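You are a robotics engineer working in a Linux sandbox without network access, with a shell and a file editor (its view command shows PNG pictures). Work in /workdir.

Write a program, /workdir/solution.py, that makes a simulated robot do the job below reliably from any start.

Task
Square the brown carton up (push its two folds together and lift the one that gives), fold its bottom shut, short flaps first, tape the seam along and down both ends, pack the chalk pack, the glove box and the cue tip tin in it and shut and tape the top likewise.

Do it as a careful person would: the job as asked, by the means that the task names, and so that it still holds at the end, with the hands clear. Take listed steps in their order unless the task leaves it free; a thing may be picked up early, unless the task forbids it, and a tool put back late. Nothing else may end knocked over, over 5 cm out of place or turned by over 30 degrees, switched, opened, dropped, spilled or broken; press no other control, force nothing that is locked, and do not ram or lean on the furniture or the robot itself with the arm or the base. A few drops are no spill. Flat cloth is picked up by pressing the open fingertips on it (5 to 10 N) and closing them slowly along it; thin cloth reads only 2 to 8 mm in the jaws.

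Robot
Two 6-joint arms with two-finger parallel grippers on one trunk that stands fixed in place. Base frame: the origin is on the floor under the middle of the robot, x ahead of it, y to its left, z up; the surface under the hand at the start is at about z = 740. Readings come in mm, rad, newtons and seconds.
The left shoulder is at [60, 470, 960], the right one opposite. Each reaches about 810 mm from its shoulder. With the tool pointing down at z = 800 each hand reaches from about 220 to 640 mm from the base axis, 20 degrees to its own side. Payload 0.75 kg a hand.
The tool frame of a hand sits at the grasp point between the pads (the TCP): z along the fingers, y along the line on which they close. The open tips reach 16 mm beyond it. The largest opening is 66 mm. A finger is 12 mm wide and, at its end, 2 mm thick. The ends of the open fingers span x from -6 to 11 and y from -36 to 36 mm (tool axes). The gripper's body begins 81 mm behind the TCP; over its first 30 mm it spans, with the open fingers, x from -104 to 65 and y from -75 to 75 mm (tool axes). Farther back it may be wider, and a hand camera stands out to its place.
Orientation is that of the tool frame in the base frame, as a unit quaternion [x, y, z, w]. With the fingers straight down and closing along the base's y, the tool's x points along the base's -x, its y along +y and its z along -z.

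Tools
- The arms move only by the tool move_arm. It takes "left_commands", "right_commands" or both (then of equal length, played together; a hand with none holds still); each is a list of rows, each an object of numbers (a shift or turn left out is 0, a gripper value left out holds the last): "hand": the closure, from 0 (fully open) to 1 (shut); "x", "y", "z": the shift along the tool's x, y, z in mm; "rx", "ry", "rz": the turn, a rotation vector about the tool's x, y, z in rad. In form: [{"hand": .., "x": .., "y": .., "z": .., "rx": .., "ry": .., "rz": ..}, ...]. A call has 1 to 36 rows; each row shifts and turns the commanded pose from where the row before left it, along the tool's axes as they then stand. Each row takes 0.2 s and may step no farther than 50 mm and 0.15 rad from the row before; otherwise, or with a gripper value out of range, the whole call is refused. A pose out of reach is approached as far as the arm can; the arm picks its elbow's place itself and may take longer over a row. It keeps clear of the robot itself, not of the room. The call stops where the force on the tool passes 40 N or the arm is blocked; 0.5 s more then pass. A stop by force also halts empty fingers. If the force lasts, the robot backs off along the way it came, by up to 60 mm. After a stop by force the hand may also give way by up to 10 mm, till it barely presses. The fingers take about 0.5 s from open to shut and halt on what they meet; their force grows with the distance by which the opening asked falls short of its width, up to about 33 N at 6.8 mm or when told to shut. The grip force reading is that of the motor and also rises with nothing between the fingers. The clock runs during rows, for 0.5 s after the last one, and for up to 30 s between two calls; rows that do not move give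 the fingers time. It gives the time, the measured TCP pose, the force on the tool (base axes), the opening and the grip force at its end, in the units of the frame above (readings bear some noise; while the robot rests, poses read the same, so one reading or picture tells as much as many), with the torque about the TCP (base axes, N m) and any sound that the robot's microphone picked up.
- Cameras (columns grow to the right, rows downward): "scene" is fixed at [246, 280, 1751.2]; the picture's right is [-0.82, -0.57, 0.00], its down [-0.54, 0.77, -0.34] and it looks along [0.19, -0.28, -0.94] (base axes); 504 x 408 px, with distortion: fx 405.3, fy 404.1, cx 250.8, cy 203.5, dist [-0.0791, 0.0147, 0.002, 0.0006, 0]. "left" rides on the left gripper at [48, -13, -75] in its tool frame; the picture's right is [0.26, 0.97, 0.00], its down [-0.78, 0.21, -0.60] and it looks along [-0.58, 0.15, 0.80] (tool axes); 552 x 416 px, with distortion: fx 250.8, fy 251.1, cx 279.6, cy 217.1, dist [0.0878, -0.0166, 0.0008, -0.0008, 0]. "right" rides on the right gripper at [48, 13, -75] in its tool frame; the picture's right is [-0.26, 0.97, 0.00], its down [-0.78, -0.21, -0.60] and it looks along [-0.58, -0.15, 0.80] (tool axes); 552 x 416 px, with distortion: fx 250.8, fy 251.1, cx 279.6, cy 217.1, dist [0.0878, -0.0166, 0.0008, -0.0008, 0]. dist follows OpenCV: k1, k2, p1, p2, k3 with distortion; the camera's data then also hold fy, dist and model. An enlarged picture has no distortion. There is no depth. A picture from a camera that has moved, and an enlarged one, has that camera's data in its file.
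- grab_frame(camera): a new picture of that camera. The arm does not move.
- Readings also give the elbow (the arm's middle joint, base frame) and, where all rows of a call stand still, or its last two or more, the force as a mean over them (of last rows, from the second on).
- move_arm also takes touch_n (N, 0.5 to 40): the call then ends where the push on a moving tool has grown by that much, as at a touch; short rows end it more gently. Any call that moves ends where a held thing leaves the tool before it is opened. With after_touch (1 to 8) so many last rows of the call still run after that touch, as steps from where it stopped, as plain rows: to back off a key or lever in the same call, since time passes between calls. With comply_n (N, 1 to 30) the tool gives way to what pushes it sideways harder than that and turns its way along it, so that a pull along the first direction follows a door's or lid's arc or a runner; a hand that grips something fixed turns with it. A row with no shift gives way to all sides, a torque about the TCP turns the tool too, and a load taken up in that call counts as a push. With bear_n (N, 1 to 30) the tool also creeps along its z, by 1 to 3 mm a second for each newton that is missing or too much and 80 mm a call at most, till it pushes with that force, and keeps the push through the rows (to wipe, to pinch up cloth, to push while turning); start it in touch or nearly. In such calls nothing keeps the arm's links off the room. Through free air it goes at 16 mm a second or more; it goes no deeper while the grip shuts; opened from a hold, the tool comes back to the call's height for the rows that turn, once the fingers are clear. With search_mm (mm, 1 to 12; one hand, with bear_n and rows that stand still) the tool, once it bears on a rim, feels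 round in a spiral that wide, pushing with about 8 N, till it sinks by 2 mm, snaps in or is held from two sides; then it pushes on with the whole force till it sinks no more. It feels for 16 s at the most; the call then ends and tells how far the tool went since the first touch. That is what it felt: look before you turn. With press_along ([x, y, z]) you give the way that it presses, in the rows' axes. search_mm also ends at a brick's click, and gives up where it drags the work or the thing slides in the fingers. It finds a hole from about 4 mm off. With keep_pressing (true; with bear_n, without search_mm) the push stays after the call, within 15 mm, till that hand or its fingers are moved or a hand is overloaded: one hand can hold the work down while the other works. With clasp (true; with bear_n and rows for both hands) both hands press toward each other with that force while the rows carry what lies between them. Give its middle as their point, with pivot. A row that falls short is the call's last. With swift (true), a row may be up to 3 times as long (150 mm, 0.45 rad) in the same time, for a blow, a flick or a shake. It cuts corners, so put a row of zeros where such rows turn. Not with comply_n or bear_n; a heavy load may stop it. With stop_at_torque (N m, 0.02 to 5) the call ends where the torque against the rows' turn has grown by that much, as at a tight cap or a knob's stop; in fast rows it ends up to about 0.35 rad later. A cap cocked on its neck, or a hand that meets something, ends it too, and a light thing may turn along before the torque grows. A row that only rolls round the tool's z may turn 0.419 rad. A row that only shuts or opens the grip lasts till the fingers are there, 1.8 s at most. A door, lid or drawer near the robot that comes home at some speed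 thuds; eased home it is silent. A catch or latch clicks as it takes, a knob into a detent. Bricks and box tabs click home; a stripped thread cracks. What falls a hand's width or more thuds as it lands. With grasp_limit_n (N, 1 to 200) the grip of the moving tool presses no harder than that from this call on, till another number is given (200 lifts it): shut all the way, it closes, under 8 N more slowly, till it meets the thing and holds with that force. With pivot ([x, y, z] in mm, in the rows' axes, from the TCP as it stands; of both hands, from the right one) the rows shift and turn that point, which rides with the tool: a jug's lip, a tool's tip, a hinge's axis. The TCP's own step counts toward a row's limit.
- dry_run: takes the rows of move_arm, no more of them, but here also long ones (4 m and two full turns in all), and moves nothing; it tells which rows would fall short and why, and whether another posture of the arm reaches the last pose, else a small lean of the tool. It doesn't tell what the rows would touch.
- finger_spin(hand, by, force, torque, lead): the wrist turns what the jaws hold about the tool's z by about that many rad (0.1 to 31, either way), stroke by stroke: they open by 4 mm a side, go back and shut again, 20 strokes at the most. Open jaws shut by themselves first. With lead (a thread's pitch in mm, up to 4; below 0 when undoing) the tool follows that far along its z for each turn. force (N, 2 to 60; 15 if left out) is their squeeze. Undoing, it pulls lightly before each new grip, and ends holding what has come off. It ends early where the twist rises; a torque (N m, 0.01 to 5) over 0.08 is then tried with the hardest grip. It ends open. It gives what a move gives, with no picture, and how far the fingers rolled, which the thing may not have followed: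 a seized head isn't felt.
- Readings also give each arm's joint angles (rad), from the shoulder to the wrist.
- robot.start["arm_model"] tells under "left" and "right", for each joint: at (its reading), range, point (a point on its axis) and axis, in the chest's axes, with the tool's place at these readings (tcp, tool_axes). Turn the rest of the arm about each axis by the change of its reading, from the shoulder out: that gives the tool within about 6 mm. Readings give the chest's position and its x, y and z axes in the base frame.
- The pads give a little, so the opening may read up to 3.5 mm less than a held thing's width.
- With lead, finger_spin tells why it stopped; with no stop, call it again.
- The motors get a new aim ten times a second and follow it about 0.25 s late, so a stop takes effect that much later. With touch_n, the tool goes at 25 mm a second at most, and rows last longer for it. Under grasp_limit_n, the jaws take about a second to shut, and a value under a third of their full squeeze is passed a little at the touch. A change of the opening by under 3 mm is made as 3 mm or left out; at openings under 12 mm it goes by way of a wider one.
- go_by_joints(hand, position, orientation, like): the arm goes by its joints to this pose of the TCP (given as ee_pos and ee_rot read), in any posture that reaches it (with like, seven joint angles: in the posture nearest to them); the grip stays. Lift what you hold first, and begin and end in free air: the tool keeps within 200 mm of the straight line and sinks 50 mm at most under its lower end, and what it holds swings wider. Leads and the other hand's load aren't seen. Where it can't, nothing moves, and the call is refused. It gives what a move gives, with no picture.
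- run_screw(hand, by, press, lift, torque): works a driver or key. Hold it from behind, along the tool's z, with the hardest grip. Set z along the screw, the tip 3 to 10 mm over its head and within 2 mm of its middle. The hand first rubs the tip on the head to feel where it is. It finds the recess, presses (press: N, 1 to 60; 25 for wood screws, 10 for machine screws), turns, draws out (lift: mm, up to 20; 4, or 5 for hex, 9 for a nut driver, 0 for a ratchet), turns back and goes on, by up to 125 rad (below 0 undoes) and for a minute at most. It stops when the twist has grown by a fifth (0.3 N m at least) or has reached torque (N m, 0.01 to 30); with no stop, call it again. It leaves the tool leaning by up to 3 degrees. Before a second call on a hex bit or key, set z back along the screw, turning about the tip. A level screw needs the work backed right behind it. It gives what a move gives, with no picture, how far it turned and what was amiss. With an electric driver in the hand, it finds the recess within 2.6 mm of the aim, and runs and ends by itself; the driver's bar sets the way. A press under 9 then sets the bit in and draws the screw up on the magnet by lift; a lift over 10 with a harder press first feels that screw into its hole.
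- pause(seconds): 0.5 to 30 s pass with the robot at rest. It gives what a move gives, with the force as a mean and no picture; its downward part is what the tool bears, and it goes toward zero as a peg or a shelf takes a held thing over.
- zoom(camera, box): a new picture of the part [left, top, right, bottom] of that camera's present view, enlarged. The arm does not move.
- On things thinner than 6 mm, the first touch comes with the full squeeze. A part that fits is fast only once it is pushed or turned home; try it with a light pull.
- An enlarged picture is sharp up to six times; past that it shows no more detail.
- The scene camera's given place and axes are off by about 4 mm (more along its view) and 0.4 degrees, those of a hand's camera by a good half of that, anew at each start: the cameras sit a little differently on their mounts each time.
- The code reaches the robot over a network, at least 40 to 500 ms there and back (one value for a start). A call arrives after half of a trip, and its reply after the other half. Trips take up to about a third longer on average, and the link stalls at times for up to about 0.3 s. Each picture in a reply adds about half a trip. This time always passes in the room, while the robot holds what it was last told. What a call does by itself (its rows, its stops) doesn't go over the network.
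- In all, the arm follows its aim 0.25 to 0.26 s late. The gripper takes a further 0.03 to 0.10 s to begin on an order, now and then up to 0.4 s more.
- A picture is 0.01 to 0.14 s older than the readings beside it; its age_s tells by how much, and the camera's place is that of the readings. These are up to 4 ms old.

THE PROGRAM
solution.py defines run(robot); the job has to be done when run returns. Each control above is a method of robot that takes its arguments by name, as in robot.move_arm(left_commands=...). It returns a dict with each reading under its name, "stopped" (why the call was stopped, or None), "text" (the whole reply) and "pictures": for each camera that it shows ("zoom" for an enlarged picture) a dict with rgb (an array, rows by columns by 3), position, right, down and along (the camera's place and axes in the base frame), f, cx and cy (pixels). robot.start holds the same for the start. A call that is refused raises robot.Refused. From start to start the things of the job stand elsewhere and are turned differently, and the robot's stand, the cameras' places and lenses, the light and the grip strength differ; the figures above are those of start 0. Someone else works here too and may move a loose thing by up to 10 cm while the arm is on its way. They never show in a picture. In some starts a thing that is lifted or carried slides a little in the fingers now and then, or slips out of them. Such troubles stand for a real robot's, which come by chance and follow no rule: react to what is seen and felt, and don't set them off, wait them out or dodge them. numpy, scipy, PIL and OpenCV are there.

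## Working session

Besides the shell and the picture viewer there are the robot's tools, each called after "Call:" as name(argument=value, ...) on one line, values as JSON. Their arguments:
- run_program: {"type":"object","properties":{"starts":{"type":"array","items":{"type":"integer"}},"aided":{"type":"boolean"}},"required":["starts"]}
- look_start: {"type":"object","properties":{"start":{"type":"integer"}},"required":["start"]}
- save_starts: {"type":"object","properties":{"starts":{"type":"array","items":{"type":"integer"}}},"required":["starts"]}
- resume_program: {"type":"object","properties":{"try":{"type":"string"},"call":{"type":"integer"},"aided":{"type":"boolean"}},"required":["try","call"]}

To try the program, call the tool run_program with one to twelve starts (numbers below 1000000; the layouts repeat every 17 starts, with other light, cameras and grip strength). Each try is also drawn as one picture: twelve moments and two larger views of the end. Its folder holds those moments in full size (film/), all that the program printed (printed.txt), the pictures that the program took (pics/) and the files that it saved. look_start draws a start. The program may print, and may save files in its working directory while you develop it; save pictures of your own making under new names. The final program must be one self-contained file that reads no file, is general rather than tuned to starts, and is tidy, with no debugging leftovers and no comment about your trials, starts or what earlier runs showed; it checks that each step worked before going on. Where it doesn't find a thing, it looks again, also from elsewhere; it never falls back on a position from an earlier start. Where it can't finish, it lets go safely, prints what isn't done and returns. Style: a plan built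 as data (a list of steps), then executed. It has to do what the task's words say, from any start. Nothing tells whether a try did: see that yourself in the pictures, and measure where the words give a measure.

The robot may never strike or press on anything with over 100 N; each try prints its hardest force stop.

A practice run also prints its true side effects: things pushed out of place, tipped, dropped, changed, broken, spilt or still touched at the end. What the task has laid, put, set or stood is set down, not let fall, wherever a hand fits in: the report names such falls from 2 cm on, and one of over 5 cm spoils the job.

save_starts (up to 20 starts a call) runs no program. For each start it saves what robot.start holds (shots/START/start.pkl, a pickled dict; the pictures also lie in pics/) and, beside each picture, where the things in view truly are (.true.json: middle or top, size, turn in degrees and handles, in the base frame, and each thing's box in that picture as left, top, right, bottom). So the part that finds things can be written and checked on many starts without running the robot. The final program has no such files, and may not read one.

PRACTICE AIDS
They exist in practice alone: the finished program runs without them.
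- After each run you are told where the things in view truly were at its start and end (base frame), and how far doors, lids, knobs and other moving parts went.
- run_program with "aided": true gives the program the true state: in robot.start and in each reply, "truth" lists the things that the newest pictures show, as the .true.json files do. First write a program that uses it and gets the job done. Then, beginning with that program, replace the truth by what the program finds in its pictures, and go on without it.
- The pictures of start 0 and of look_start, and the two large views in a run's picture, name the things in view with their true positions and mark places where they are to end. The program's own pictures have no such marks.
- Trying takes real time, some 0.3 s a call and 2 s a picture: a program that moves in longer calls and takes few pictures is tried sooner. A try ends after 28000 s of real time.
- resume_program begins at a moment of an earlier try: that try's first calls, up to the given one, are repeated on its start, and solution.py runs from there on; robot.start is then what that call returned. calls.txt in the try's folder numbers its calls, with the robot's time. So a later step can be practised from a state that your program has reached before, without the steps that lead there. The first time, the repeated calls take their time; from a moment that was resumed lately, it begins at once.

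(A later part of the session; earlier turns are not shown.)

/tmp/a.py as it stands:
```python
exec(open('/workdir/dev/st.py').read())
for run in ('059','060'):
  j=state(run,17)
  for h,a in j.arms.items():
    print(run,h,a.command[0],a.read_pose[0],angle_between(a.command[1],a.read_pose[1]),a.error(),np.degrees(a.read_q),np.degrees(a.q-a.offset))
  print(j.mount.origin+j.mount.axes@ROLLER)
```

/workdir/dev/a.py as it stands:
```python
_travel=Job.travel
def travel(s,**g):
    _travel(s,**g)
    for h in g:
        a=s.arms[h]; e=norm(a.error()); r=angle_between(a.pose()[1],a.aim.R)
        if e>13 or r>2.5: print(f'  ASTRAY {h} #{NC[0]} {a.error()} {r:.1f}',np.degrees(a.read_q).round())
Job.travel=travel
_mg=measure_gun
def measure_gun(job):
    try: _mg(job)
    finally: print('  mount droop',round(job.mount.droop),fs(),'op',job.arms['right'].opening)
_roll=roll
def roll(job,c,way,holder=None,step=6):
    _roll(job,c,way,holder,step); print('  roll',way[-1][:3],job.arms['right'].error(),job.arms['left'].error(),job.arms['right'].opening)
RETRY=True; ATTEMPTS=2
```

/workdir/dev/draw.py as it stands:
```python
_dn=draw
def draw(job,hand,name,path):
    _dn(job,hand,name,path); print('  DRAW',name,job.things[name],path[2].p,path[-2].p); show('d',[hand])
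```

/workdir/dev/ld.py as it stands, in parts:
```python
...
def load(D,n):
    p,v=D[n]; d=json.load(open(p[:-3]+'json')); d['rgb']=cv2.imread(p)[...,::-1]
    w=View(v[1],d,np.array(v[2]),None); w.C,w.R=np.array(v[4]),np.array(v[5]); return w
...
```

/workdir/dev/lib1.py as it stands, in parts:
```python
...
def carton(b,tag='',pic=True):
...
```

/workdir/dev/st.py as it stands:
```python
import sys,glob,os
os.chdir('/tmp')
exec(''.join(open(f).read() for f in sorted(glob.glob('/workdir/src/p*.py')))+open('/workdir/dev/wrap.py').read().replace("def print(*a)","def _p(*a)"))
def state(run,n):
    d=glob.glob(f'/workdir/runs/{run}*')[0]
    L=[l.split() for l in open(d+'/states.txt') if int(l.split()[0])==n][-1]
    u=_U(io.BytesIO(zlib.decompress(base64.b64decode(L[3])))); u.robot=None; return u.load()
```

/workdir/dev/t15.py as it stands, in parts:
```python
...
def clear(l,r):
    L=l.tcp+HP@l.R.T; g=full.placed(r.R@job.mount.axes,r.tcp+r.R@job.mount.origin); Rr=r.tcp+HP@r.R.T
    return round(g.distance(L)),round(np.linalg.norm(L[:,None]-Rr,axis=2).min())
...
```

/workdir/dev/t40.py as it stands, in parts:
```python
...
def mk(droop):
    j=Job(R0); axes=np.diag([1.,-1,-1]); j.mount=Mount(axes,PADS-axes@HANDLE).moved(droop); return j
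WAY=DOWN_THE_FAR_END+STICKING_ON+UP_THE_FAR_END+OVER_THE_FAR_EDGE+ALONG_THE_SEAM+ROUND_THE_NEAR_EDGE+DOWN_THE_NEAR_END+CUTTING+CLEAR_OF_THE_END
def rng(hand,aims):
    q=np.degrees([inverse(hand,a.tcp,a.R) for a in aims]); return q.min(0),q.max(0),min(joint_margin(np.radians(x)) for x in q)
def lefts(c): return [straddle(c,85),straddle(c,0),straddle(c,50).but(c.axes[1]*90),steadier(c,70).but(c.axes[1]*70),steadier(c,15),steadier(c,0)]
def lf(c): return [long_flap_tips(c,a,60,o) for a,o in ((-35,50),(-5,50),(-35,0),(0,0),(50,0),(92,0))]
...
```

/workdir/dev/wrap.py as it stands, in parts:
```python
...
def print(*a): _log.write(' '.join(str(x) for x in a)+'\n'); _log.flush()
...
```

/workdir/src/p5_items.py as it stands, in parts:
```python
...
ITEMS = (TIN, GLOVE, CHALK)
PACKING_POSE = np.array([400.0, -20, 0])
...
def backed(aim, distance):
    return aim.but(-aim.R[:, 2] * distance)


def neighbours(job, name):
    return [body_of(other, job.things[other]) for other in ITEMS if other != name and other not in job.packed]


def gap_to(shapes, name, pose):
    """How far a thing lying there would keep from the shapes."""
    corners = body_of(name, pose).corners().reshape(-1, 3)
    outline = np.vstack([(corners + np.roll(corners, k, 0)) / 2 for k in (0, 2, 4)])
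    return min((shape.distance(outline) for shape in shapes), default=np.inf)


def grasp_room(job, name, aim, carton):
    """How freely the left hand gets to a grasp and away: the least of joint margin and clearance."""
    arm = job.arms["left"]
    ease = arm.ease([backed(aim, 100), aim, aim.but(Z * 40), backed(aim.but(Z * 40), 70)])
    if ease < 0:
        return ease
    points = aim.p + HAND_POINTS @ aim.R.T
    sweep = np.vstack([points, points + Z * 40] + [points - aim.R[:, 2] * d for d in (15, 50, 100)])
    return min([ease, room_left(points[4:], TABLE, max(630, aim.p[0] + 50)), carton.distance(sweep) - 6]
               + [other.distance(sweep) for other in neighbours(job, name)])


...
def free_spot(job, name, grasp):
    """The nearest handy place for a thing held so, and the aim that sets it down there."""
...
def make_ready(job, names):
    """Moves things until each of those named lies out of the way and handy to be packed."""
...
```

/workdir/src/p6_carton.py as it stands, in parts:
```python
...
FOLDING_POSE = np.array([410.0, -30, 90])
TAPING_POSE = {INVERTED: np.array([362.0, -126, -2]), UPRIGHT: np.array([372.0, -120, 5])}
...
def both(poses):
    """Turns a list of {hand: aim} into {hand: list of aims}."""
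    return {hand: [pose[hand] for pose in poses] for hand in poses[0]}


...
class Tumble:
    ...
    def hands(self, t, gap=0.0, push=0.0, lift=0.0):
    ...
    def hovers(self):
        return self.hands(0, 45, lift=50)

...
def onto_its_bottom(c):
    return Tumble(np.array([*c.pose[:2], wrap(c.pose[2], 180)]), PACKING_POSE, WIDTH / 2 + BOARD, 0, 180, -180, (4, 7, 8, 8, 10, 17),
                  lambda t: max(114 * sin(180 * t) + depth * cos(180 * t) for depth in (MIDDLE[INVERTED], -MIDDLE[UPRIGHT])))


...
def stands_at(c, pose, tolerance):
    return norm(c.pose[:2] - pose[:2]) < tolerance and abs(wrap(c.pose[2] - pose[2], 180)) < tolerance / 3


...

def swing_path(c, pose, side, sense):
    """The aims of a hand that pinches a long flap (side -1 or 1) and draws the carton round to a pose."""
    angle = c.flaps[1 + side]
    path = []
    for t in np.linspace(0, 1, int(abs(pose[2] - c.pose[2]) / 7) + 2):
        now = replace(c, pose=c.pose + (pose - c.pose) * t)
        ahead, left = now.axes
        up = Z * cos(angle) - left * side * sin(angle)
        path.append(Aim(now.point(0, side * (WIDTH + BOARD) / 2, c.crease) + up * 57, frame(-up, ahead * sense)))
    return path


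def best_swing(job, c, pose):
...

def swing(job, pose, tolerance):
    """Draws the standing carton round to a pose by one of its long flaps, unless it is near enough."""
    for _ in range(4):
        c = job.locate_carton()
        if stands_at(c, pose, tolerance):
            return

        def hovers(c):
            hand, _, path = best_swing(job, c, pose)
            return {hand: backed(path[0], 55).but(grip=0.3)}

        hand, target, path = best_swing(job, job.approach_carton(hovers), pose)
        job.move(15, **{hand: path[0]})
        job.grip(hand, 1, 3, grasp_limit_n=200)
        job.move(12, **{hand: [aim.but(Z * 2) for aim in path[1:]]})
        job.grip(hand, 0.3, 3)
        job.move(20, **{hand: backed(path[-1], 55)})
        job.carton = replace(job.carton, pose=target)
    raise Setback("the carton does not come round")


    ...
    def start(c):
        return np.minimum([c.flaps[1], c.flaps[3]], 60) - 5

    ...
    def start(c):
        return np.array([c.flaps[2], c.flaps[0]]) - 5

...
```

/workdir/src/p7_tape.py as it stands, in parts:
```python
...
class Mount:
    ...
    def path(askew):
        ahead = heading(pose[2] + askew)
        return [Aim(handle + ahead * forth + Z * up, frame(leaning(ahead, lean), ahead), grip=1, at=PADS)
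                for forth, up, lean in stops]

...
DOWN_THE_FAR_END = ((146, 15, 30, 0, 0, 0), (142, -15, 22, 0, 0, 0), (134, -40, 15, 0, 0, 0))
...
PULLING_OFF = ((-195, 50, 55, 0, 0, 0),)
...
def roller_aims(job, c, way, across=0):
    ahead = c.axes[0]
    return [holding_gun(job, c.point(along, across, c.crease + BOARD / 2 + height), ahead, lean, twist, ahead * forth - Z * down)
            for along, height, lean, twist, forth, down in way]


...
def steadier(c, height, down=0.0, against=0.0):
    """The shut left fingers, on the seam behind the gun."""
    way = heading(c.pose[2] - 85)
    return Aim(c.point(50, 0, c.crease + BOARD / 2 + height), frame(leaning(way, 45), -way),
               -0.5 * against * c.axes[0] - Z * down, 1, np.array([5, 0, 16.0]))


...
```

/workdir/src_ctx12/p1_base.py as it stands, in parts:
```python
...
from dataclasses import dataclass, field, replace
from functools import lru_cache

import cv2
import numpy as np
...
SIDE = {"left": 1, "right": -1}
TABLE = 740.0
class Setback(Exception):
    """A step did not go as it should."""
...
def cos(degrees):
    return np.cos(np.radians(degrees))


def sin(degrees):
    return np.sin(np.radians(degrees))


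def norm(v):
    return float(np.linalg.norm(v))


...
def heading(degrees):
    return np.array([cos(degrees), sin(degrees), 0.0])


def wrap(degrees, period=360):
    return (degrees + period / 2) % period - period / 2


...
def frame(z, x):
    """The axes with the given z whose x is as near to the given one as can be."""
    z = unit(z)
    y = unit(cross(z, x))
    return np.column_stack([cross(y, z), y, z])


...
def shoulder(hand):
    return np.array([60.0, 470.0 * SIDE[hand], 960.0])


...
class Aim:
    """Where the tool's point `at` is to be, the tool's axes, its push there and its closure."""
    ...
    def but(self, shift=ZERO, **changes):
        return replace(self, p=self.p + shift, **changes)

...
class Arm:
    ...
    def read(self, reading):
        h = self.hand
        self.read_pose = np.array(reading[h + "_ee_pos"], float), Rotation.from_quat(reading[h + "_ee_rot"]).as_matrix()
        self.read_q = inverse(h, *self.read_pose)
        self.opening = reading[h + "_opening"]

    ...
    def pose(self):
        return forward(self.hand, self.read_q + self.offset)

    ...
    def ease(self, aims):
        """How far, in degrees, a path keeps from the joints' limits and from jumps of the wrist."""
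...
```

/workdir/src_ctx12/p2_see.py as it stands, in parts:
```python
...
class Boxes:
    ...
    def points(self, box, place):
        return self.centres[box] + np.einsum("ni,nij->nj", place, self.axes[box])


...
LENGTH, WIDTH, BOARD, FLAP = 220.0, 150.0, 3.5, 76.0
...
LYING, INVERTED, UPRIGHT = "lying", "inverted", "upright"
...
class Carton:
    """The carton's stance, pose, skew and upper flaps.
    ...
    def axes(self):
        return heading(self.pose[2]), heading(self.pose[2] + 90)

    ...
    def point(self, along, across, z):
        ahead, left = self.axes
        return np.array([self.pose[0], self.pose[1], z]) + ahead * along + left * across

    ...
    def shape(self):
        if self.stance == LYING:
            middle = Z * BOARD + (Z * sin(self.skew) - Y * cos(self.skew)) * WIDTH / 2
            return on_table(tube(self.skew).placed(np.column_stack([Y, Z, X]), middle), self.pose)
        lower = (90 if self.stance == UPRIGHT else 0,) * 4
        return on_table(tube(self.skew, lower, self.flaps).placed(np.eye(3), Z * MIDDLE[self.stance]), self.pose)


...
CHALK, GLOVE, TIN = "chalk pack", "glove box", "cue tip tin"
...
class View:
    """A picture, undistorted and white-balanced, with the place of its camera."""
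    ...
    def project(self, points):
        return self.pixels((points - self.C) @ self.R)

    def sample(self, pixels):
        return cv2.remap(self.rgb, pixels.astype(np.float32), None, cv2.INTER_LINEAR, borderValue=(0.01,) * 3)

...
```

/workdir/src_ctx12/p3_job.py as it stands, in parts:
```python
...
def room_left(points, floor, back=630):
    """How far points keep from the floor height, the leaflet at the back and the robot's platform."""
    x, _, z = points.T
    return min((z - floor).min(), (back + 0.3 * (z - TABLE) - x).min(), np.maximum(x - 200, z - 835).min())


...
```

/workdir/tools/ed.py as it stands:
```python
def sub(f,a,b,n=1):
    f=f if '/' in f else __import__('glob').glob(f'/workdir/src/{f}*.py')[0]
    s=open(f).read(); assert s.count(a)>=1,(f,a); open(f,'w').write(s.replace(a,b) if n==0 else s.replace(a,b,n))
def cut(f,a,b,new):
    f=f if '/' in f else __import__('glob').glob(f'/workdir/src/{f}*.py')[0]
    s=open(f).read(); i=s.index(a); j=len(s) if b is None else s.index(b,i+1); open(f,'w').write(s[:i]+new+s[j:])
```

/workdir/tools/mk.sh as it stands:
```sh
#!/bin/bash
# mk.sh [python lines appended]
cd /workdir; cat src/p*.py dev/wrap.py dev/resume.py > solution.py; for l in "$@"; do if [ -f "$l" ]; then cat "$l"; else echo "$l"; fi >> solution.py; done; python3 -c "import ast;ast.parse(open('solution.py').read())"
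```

```bash
cd /workdir && cat > /tmp/t.py <<'E'
__name__='x'
exec(open('/workdir/dev/t40.py').read())
tiles=[]
for s in (5,8,14,2):
    st=pickle.load(open(f'/workdir/shots/{s}/start.pkl','rb'))
    v=View('scene',st['pictures']['scene'],np.full(3,135.),None)
    xs=np.arange(1000,100,-2.); ys=np.arange(1100,300,-2.)
    P=np.stack(np.broadcast_arrays(xs[:,None],ys[None,:],0.),-1)
    im=np.clip((v.sample(v.project(P))*135/255)**0.5*255,0,255).astype(np.uint8).copy()
    for y in (500,600,700,800):
        for x in range(200,1000,50): cv2.circle(im,(int((1100-y)/2),int((1000-x)/2)),1,(255,255,0),-1)
    tiles.append(im)
cv2.imwrite('/tmp/m.png',np.hstack(tiles)[...,::-1])
E
python3 /tmp/t.py
```

```text
(no output)
```

View /tmp/m.png

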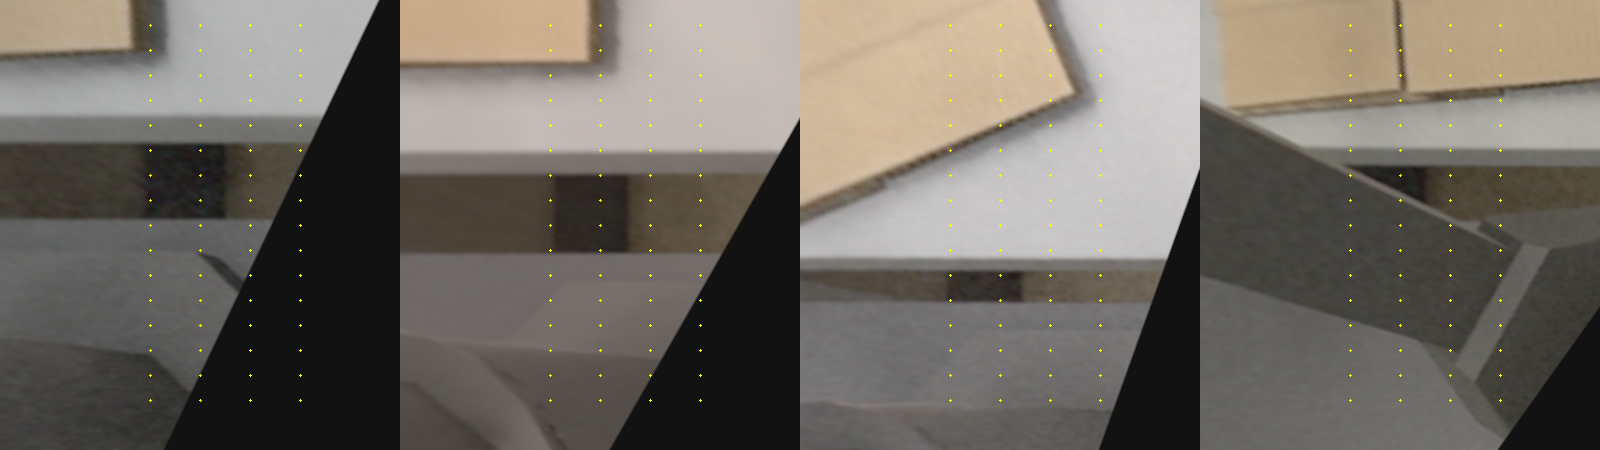

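```bash
cd /workdir && python3 - <<'E'
exec(open('tools/ed.py').read())
sub('p3','''    """How far points keep from the floor height, the leaflet at the back and the robot's platform."""
    x, _, z = points.T
    return min((z - floor).min(), (back + 0.3 * (z - TABLE) - x).min(), np.maximum(x - 200, z - 835).min())''',
'''    """How far points keep from the floor height, the leaflet at the back, the wall on the left and the robot's platform."""
    x, y, z = points.T
    return min((z - floor).min(), (back + 0.3 * (z - TABLE) - x).min(), (610 - y).min(), np.maximum(x - 200, z - 835).min())''')
sub('p5','room_left(points[4:], TABLE','room_left(sweep[4:], TABLE')
E
ls shots/0; python3 -c "
import json,glob
f=glob.glob('/workdir/shots/0/**/*.true.json',recursive=True); print(f); print(open(f[0]).read()[:900])"
```

```text
pics
start.pkl
['/workdir/shots/0/pics/000_scene.true.json', '/workdir/shots/0/pics/000_right.true.json', '/workdir/shots/0/pics/000_left.true.json']
{"time_s": 0.0, "things": [{"name": "brown carton", "centre": [453.0, -30.0, 742.0], "size": [220.0, 101.0, 4.0], "yaw": -91.0, "tilt": 0, "foot_top_z": [740.0, 743.0]}, {"name": "chalk pack", "centre": [568.0, 332.0, 753.0], "size": [96.0, 49.0, 26.0], "yaw": 122.0, "tilt": 0, "foot_top_z": [740.0, 766.0], "box": [117, 265, 141, 307]}, {"name": "brown carton inside", "top": [408.0, -29.0, 818.0], "size": [208.0, 138.0], "yaw": -91.0}, {"name": "glove box", "centre": [475.0, 191.0, 756.0], "size": [80.0, 44.0, 32.0], "yaw": 31.0, "tilt": 0, "foot_top_z": [740.0, 772.0], "box": [180, 251, 213, 272]}, {"name": "cue tip tin", "centre": [331.0, 147.0, 752.0], "size": [51.0, 51.0, 24.0], "yaw": -173.0, "tilt": 0, "foot_top_z": [740.0, 764.0], "box": [243, 269, 264, 290]}, {"name": "brown carton back bottom flap",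 "centre": [361.0, -178.0, 751.0], "handles": [[330.0, -213.0, 751.0]], "moves": 
```

```bash
cd /workdir && nproc && cat > dev/mc.py <<'E'
__name__='x'
exec(open('/workdir/dev/t40.py').read())
import json,glob,sys,multiprocessing as mp,time
def layout(s):
    T={}
    for f in glob.glob(f'/workdir/shots/{s}/pics/*.true.json'):
        for t in json.load(open(f))['things']: T[t['name']]=t
    c=T['brown carton']
    return Carton(LYING,np.array([*c['centre'][:2],wrap(c['yaw']+90,180)]),2.),{n:np.array([*T[n]['centre'][:2],0 if n==TIN else wrap(T[n]['yaw'],180)]) for n in ITEMS}
S={}
def pick_up(job,name,choose):
    for _ in range(5):
        g=choose(job,name,job.things[name],job.carton.shape())
        if g is None: return None
        if disturb(job,name): continue
        job.held['left'],job.grasp=name,g; return g
def disturb(job,name):
    if S['who']!=name: return False
    S['who']=None; r=S['rnd']
    for _ in range(100):
        p=job.things[name]+heading(r.uniform(0,360))*r.uniform(40,100)
        if gap_to(neighbours(job,name)+[job.carton.shape()],name,p)>10 and 320<p[0] and p[1]<470 and (p[0]<640 or p[1]>90) and norm(p[:2]-shoulder('left')[:2])<790: job.things[name]=p; S['moved']=(name,p); return True
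def set_down(job):
    name=job.held.pop('left'); job.things[name]=free_spot(job,name,job.grasp)[0]; S['n']+=1
def draw(job,hand,name,path):
    if not disturb(job,name): job.things[name]=job.things[name]+(path[-2].p-path[2].p)*0.8; S['n']+=1
def trial(k):
    s=k%17; j=mk(80); j.carton,j.things=layout(s); j.locate=lambda n:None; r=np.random.default_rng(k)
    for n in ITEMS: j.things[n]=j.things[n]+np.r_[r.normal(0,4,2),0]
    S.update(who=ITEMS[r.integers(3)] if k>=17 else None,rnd=r,n=0,moved=None); t=time.process_time()
    try:
        make_ready(j,ITEMS); j.carton=Carton(UPRIGHT,PACKING_POSE+np.r_[r.normal(0,5,2),0],flaps=(-25,0,-25,0))
        for name in (CHALK,GLOVE,TIN):
            for a in range(3):
                make_ready(j,[name])
                if pick_up(j,name,packing_grasp): break
            else: raise Setback('no grasp '+name)
            j.held.clear(); j.packed.append(name)
    except Setback as e: return k,s,S['n'],str(e),S['moved'],j.things
    return k,s,S['n'],None,time.process_time()-t
with mp.get_context('fork').Pool() as P:
    import __main__
    R=P.map(trial,range(int(sys.argv[1]))) if False else None
import os
n=int(sys.argv[1]); W=os.cpu_count(); w=int(sys.argv[2])
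for k in range(w,n,int(sys.argv[3])): print(*trial(k),flush=True)
E
sed -i '/^with mp.get_context/,/R=P.map/d' dev/mc.py; for w in 0 1 2 3; do OMP_NUM_THREADS=1 timeout 550 python3 dev/mc.py 204 $w 4 > /tmp/mc$w.txt 2>&1 & done; wait; cat /tmp/mc?.txt | wc -l; cat /tmp/mc?.txt | grep -v " None [0-9]" | sed 's/array//g' | cut -c1-260; cat /tmp/mc?.txt | awk '{print $3}' | sort | uniq -c
```

```text
2
60
Traceback (most recent call last):
  File "/workdir/dev/mc.py", line 43, in <module>
    for k in range(w,n,int(sys.argv[3])): print(*trial(k),flush=True)
                                                 ~~~~~^^^
  File "/workdir/dev/mc.py", line 28, in trial
    s=k%17; j=mk(80); j.carton,j.things=layout(s); j.locate=lambda n:None; r=np.random.default_rng(k)
                                        ~~~~~~^^^
  File "/workdir/dev/mc.py", line 8, in layout
    c=T['brown carton']
      ~^^^^^^^^^^^^^^^^
KeyError: 'brown carton'
Traceback (most recent call last):
  File "/workdir/dev/mc.py", line 43, in <module>
    for k in range(w,n,int(sys.argv[3])): print(*trial(k),flush=True)
                                                 ~~~~~^^^
  File "/workdir/dev/mc.py", line 28, in trial
    s=k%17; j=mk(80); j.carton,j.things=layout(s); j.locate=lambda n:None; r=np.random.default_rng(k)
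                                        ~~~~~~^^^
  File "/workdir/dev/mc.py", line 8, in layout
    c=T['brown carton']
      ~^^^^^^^^^^^^^^^^
KeyError: 'brown carton'
Traceback (most recent call last):
  File "/workdir/dev/mc.py", line 43, in <module>
    for k in range(w,n,int(sys.argv[3])): print(*trial(k),flush=True)
                                                 ~~~~~^^^
  File "/workdir/dev/mc.py", line 28, in trial
    s=k%17; j=mk(80); j.carton,j.things=layout(s); j.locate=lambda n:None; r=np.random.default_rng(k)
                                        ~~~~~~^^^
  File "/workdir/dev/mc.py", line 8, in layout
    c=T['brown carton']
      ~^^^^^^^^^^^^^^^^
KeyError: 'brown carton'
Traceback (most recent call last):
  File "/workdir/dev/mc.py", line 43, in <module>
    for k in range(w,n,int(sys.argv[3])): print(*trial(k),flush=True)
                                                 ~~~~~^^^
  File "/workdir/dev/mc.py", line 28, in trial
    s=k%17; j=mk(80); j.carton,j.things=layout(s); j.locate=lambda n:None; r=np.random.default_rng(k)
                                        ~~~~~~^^^
  File "/workdir/dev/mc.py", line 8, in layout
    c=T['brown carton']
      ~^^^^^^^^^^^^^^^^
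KeyError: 'brown carton'
     16 
      1 0
      3 1
      8 2
      3 3
      1 4
      4 carton'
      4 in
      4 j.carton,j.things=layout(s);
     12 line
      4 recent
```

```bash
cd /workdir && python3 - <<'E'
import json,glob
for s in range(17):
    T={}
    for f in glob.glob(f'/workdir/shots/{s}/pics/*.true.json'):
        for t in json.load(open(f))['things']: T[t['name']]=t
    print(s,[n for n in ('brown carton','chalk pack','glove box','cue tip tin') if n not in T], [k for k in T if 'carton' in k][:2] if 'brown carton' not in T else '')
E
grep -h -m1 "carton #" runs/*start13/log.txt | head -1
```

```text
0 [] 
1 [] 
2 [] 
3 [] 
4 [] 
5 [] 
6 [] 
7 [] 
8 ['brown carton'] ['brown carton inside', 'brown carton back bottom flap']
9 [] 
10 ['brown carton'] ['brown carton inside', 'brown carton back wall']
11 [] 
12 ['brown carton'] ['brown carton inside', 'brown carton left bottom flap']
13 [] 
14 [] 
15 [] 
16 [] 
  carton #4 [466.2 -52.4   0.1   2.    0.    0.    0.    0. ] n434 s1.00 d2.4  err [11.2  2.6  0.1]  bW=178
```

```bash
cd /workdir && python3 - <<'E'
exec(open('tools/ed.py').read())
sub('/workdir/dev/mc.py',"    c=T['brown carton']\n","    c=T['brown carton inside']; c=dict(c,centre=np.array(c['top'])+45*heading(c['yaw']+90))\n")
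E
for w in 0 1; do OMP_NUM_THREADS=1 timeout 570 python3 dev/mc.py 340 $w 2 > /tmp/mc$w.txt 2>&1 & done; wait; rm -f /tmp/mc[23].txt; cat /tmp/mc?.txt | wc -l; cat /tmp/mc?.txt | grep -v "^[0-9]* [0-9]* [0-9]* None [0-9]" | sed 's/array//g' | cut -c1-260; cat /tmp/mc?.txt | awk '{print $3}' | sort | uniq -c; sort -k5 -n -r /tmp/mc?.txt | head -3
```

```text
340
     19 0
    105 1
    151 2
     45 3
     19 4
      1 5
76 8 5 None 0.8713432599999997
161 8 4 None 0.7290935800000007
263 8 4 None 0.6354905500000001
```

```bash
cd /workdir && cat > /tmp/t.py <<'E'
__name__='x'
exec(open('/workdir/dev/t40.py').read())
j=mk(80); J=[mk(d) for d in (62,86)]
for base in ((342,-112,0),(362,-126,-2)):
  W={}
  for d in itertools.product((-10,0,10),(-10,0,10),(-4,0,4)):
    if norm(d[:2])>12.5: continue
    c=Carton(INVERTED,np.array(base,float)+d); t=onto_its_bottom(c)
    P=both([t.hovers(),t.hands(0,22)]+[t.hands(x,lift=12) for x in np.linspace(0,1,28)]+[t.hands(1,70,lift=60)])
    r={'tumble'+h[0]:j.arms[h].ease(P[h]) for h in SIDE}
    s=Carton(INVERTED,FOLDING_POSE+np.array(d)*2,flaps=(0,88,0,88)); h,tg,p=best_swing(j,s,np.array(base,float)); r['swing']=j.arms[h].ease([backed(p[0],55)]+p+[backed(p[-1],55)])
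    r['tape']=min(j.arms['right'].ease(roller_aims(k,c,DOWN_THE_FAR_END,-120)[:1]+roller_aims(k,c,WAY+PULLING_OFF)) for k in J)
    r['left']=rng('left',lefts(c)+[steadier(c,90).but(c.axes[1]*110-c.axes[0]*30),steadier(c,90).but(c.axes[1]*60)])[2]
    r['flaps']=min(rng(h,[x[h] for x in lf(c)])[2] for h in SIDE)
    for k,v in r.items(): W.setdefault(k,[]).append(v)
  print(base,{k:(round(min(v)),round(np.median(v))) for k,v in W.items()})
E
python3 /tmp/t.py; tools/mk.sh dev/a.py dev/draw.py "ATTEMPTS=3"
```

```text
(342, -112, 0) {'tumblel': (21, 23), 'tumbler': (21, 21), 'swing': (-11, 20), 'tape': (5, 9), 'left': (21, 27), 'flaps': (22, 28)}
(362, -126, -2) {'tumblel': (18, 20), 'tumbler': (21, 21), 'swing': (-11, 20), 'tape': (1, 9), 'left': (9, 19), 'flaps': (27, 29)}
```

```bash
cd /workdir && cat > /tmp/t.py <<'E'
__name__='x'
exec(open('/workdir/dev/t40.py').read())
j=mk(80); r=np.random.default_rng(0)
for st,a,b in ((INVERTED,FOLDING_POSE,TAPING_POSE[INVERTED]),(UPRIGHT,PACKING_POSE,FOLDING_POSE),(UPRIGHT,FOLDING_POSE,TAPING_POSE[UPRIGHT]),(INVERTED,FOLDING_POSE,FOLDING_POSE),(UPRIGHT,PACKING_POSE,PACKING_POSE)):
  for scale in (1,5):
    bad=[];N=40
    for k in range(N):
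        d=r.uniform(-1,1,3)*[20,20,6]*scale
        s=Carton(st,a+d,flaps=(-25,0,-25,0) if a is PACKING_POSE and b is not a else (0,88,0,88)); n=0
        while not stands_at(s,b,12) and n<4:
            h,tg,p=best_swing(j,s,b); e=j.arms[h].ease([backed(p[0],55)]+p+[backed(p[-1],55)]); n+=1
            if e<2: bad.append((d,h,round(e))); break
            s=replace(s,pose=tg)
    print(st,a,b,scale,len(bad),'/',N,*bad[:3])
E
python3 /tmp/t.py | sed 's/array//g'
```

```text
inverted [410. -30.  90.] [ 362. -126.   -2.] 1 3 / 40 (([17., 13., -6.]), 'left', -11) (([17., 19., -6.]), 'left', -11) (([12., 17., -3.]), 'right', -4)
inverted [410. -30.  90.] [ 362. -126.   -2.] 5 18 / 40 (([ 78., -55., -23.]), 'left', -11) (([ 62.,  12., -13.]), 'left', -11) (([-17.,  64.,   8.]), 'left', -11)
upright [400. -20.   0.] [410. -30.  90.] 1 0 / 40
upright [400. -20.   0.] [410. -30.  90.] 5 0 / 40
upright [410. -30.  90.] [ 372. -120.    5.] 1 0 / 40
upright [410. -30.  90.] [ 372. -120.    5.] 5 13 / 40 (([-45.,  88., -28.]), 'left', -11) (([ 20.,  58., -19.]), 'left', -11) (([ -6.,  64., -20.]), 'left', -11)
inverted [410. -30.  90.] [410. -30.  90.] 1 1 / 40 (([20., 17., -3.]), 'left', -11)
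inverted [410. -30.  90.] [410. -30.  90.] 5 15 / 40 (([ -4.,  10., -12.]), 'right', 1) (([81., 51., -0.]), 'left', -11) (([ 25.,  -1., -19.]), 'left', -11)
upright [400. -20.   0.] [400. -20.   0.] 1 0 / 40
upright [400. -20.   0.] [400. -20.   0.] 5 2 / 40 (([ 81.,  41., -18.]), 'left', -11) (([ 93., -32.,  19.]), 'left', -11)
```

```bash
cd /workdir && python3 - <<'E'
exec(open('tools/ed.py').read())
cut('p6','def swing_path','def swing(','''def swing_path(c, pose, side, sense, lean):
    """The aims of a hand that pinches a long flap (side -1 or 1) and draws the carton round to a pose."""
    angle = c.flaps[1 + side]
    path = []
    for t in np.linspace(0, 1, int(abs(pose[2] - c.pose[2]) / 7) + 2):
        now = replace(c, pose=c.pose + (pose - c.pose) * t)
        ahead, left = now.axes
        up = Z * cos(angle) - left * side * sin(angle)
        path.append(Aim(now.point(0, side * (WIDTH + BOARD) / 2, c.crease) + up * 57,
                        frame(ahead * sin(lean) - up * cos(lean), ahead * sense)))
    return path


def best_swing(job, c, pose):
    """The hand, the carton's pose at the end and the path of the easiest swing."""
    targets = [np.array([*pose[:2], pose[2] + half]) for half in range(-720, 721, 180) if abs(pose[2] + half - c.pose[2]) < 130]

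    def rated(hand, target, side, sense, lean):
        path = swing_path(c, target, side, sense, lean)
        ease = job.arms[hand].ease([backed(path[0], 55)] + path + [backed(path[-1], 55)])
        return min(ease, 10) - abs(target[2] - c.pose[2]) / 100 - abs(lean) / 20, hand, target, path

    options = (rated(*option) for option in product(SIDE, targets, (1, -1), (1, -1), (0, 22, -22)))
    return max(options, key=lambda option: option[0])[1:]


''')
sub('p1','from functools import lru_cache\n','from functools import lru_cache\nfrom itertools import product\n')
E
python3 /tmp/t.py | sed 's/array//g'; tools/mk.sh dev/a.py dev/draw.py "ATTEMPTS=3"
```

```text
inverted [410. -30.  90.] [ 362. -126.   -2.] 1 0 / 40
inverted [410. -30.  90.] [ 362. -126.   -2.] 5 2 / 40 (([92., 85., 15.]), 'left', -3) (([ 53.,  83., -22.]), 'left', -2)
upright [400. -20.   0.] [410. -30.  90.] 1 0 / 40
upright [400. -20.   0.] [410. -30.  90.] 5 0 / 40
upright [410. -30.  90.] [ 372. -120.    5.] 1 0 / 40
upright [410. -30.  90.] [ 372. -120.    5.] 5 0 / 40
inverted [410. -30.  90.] [410. -30.  90.] 1 0 / 40
inverted [410. -30.  90.] [410. -30.  90.] 5 0 / 40
upright [400. -20.   0.] [400. -20.   0.] 1 0 / 40
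upright [400. -20.   0.] [400. -20.   0.] 5 0 / 40
```

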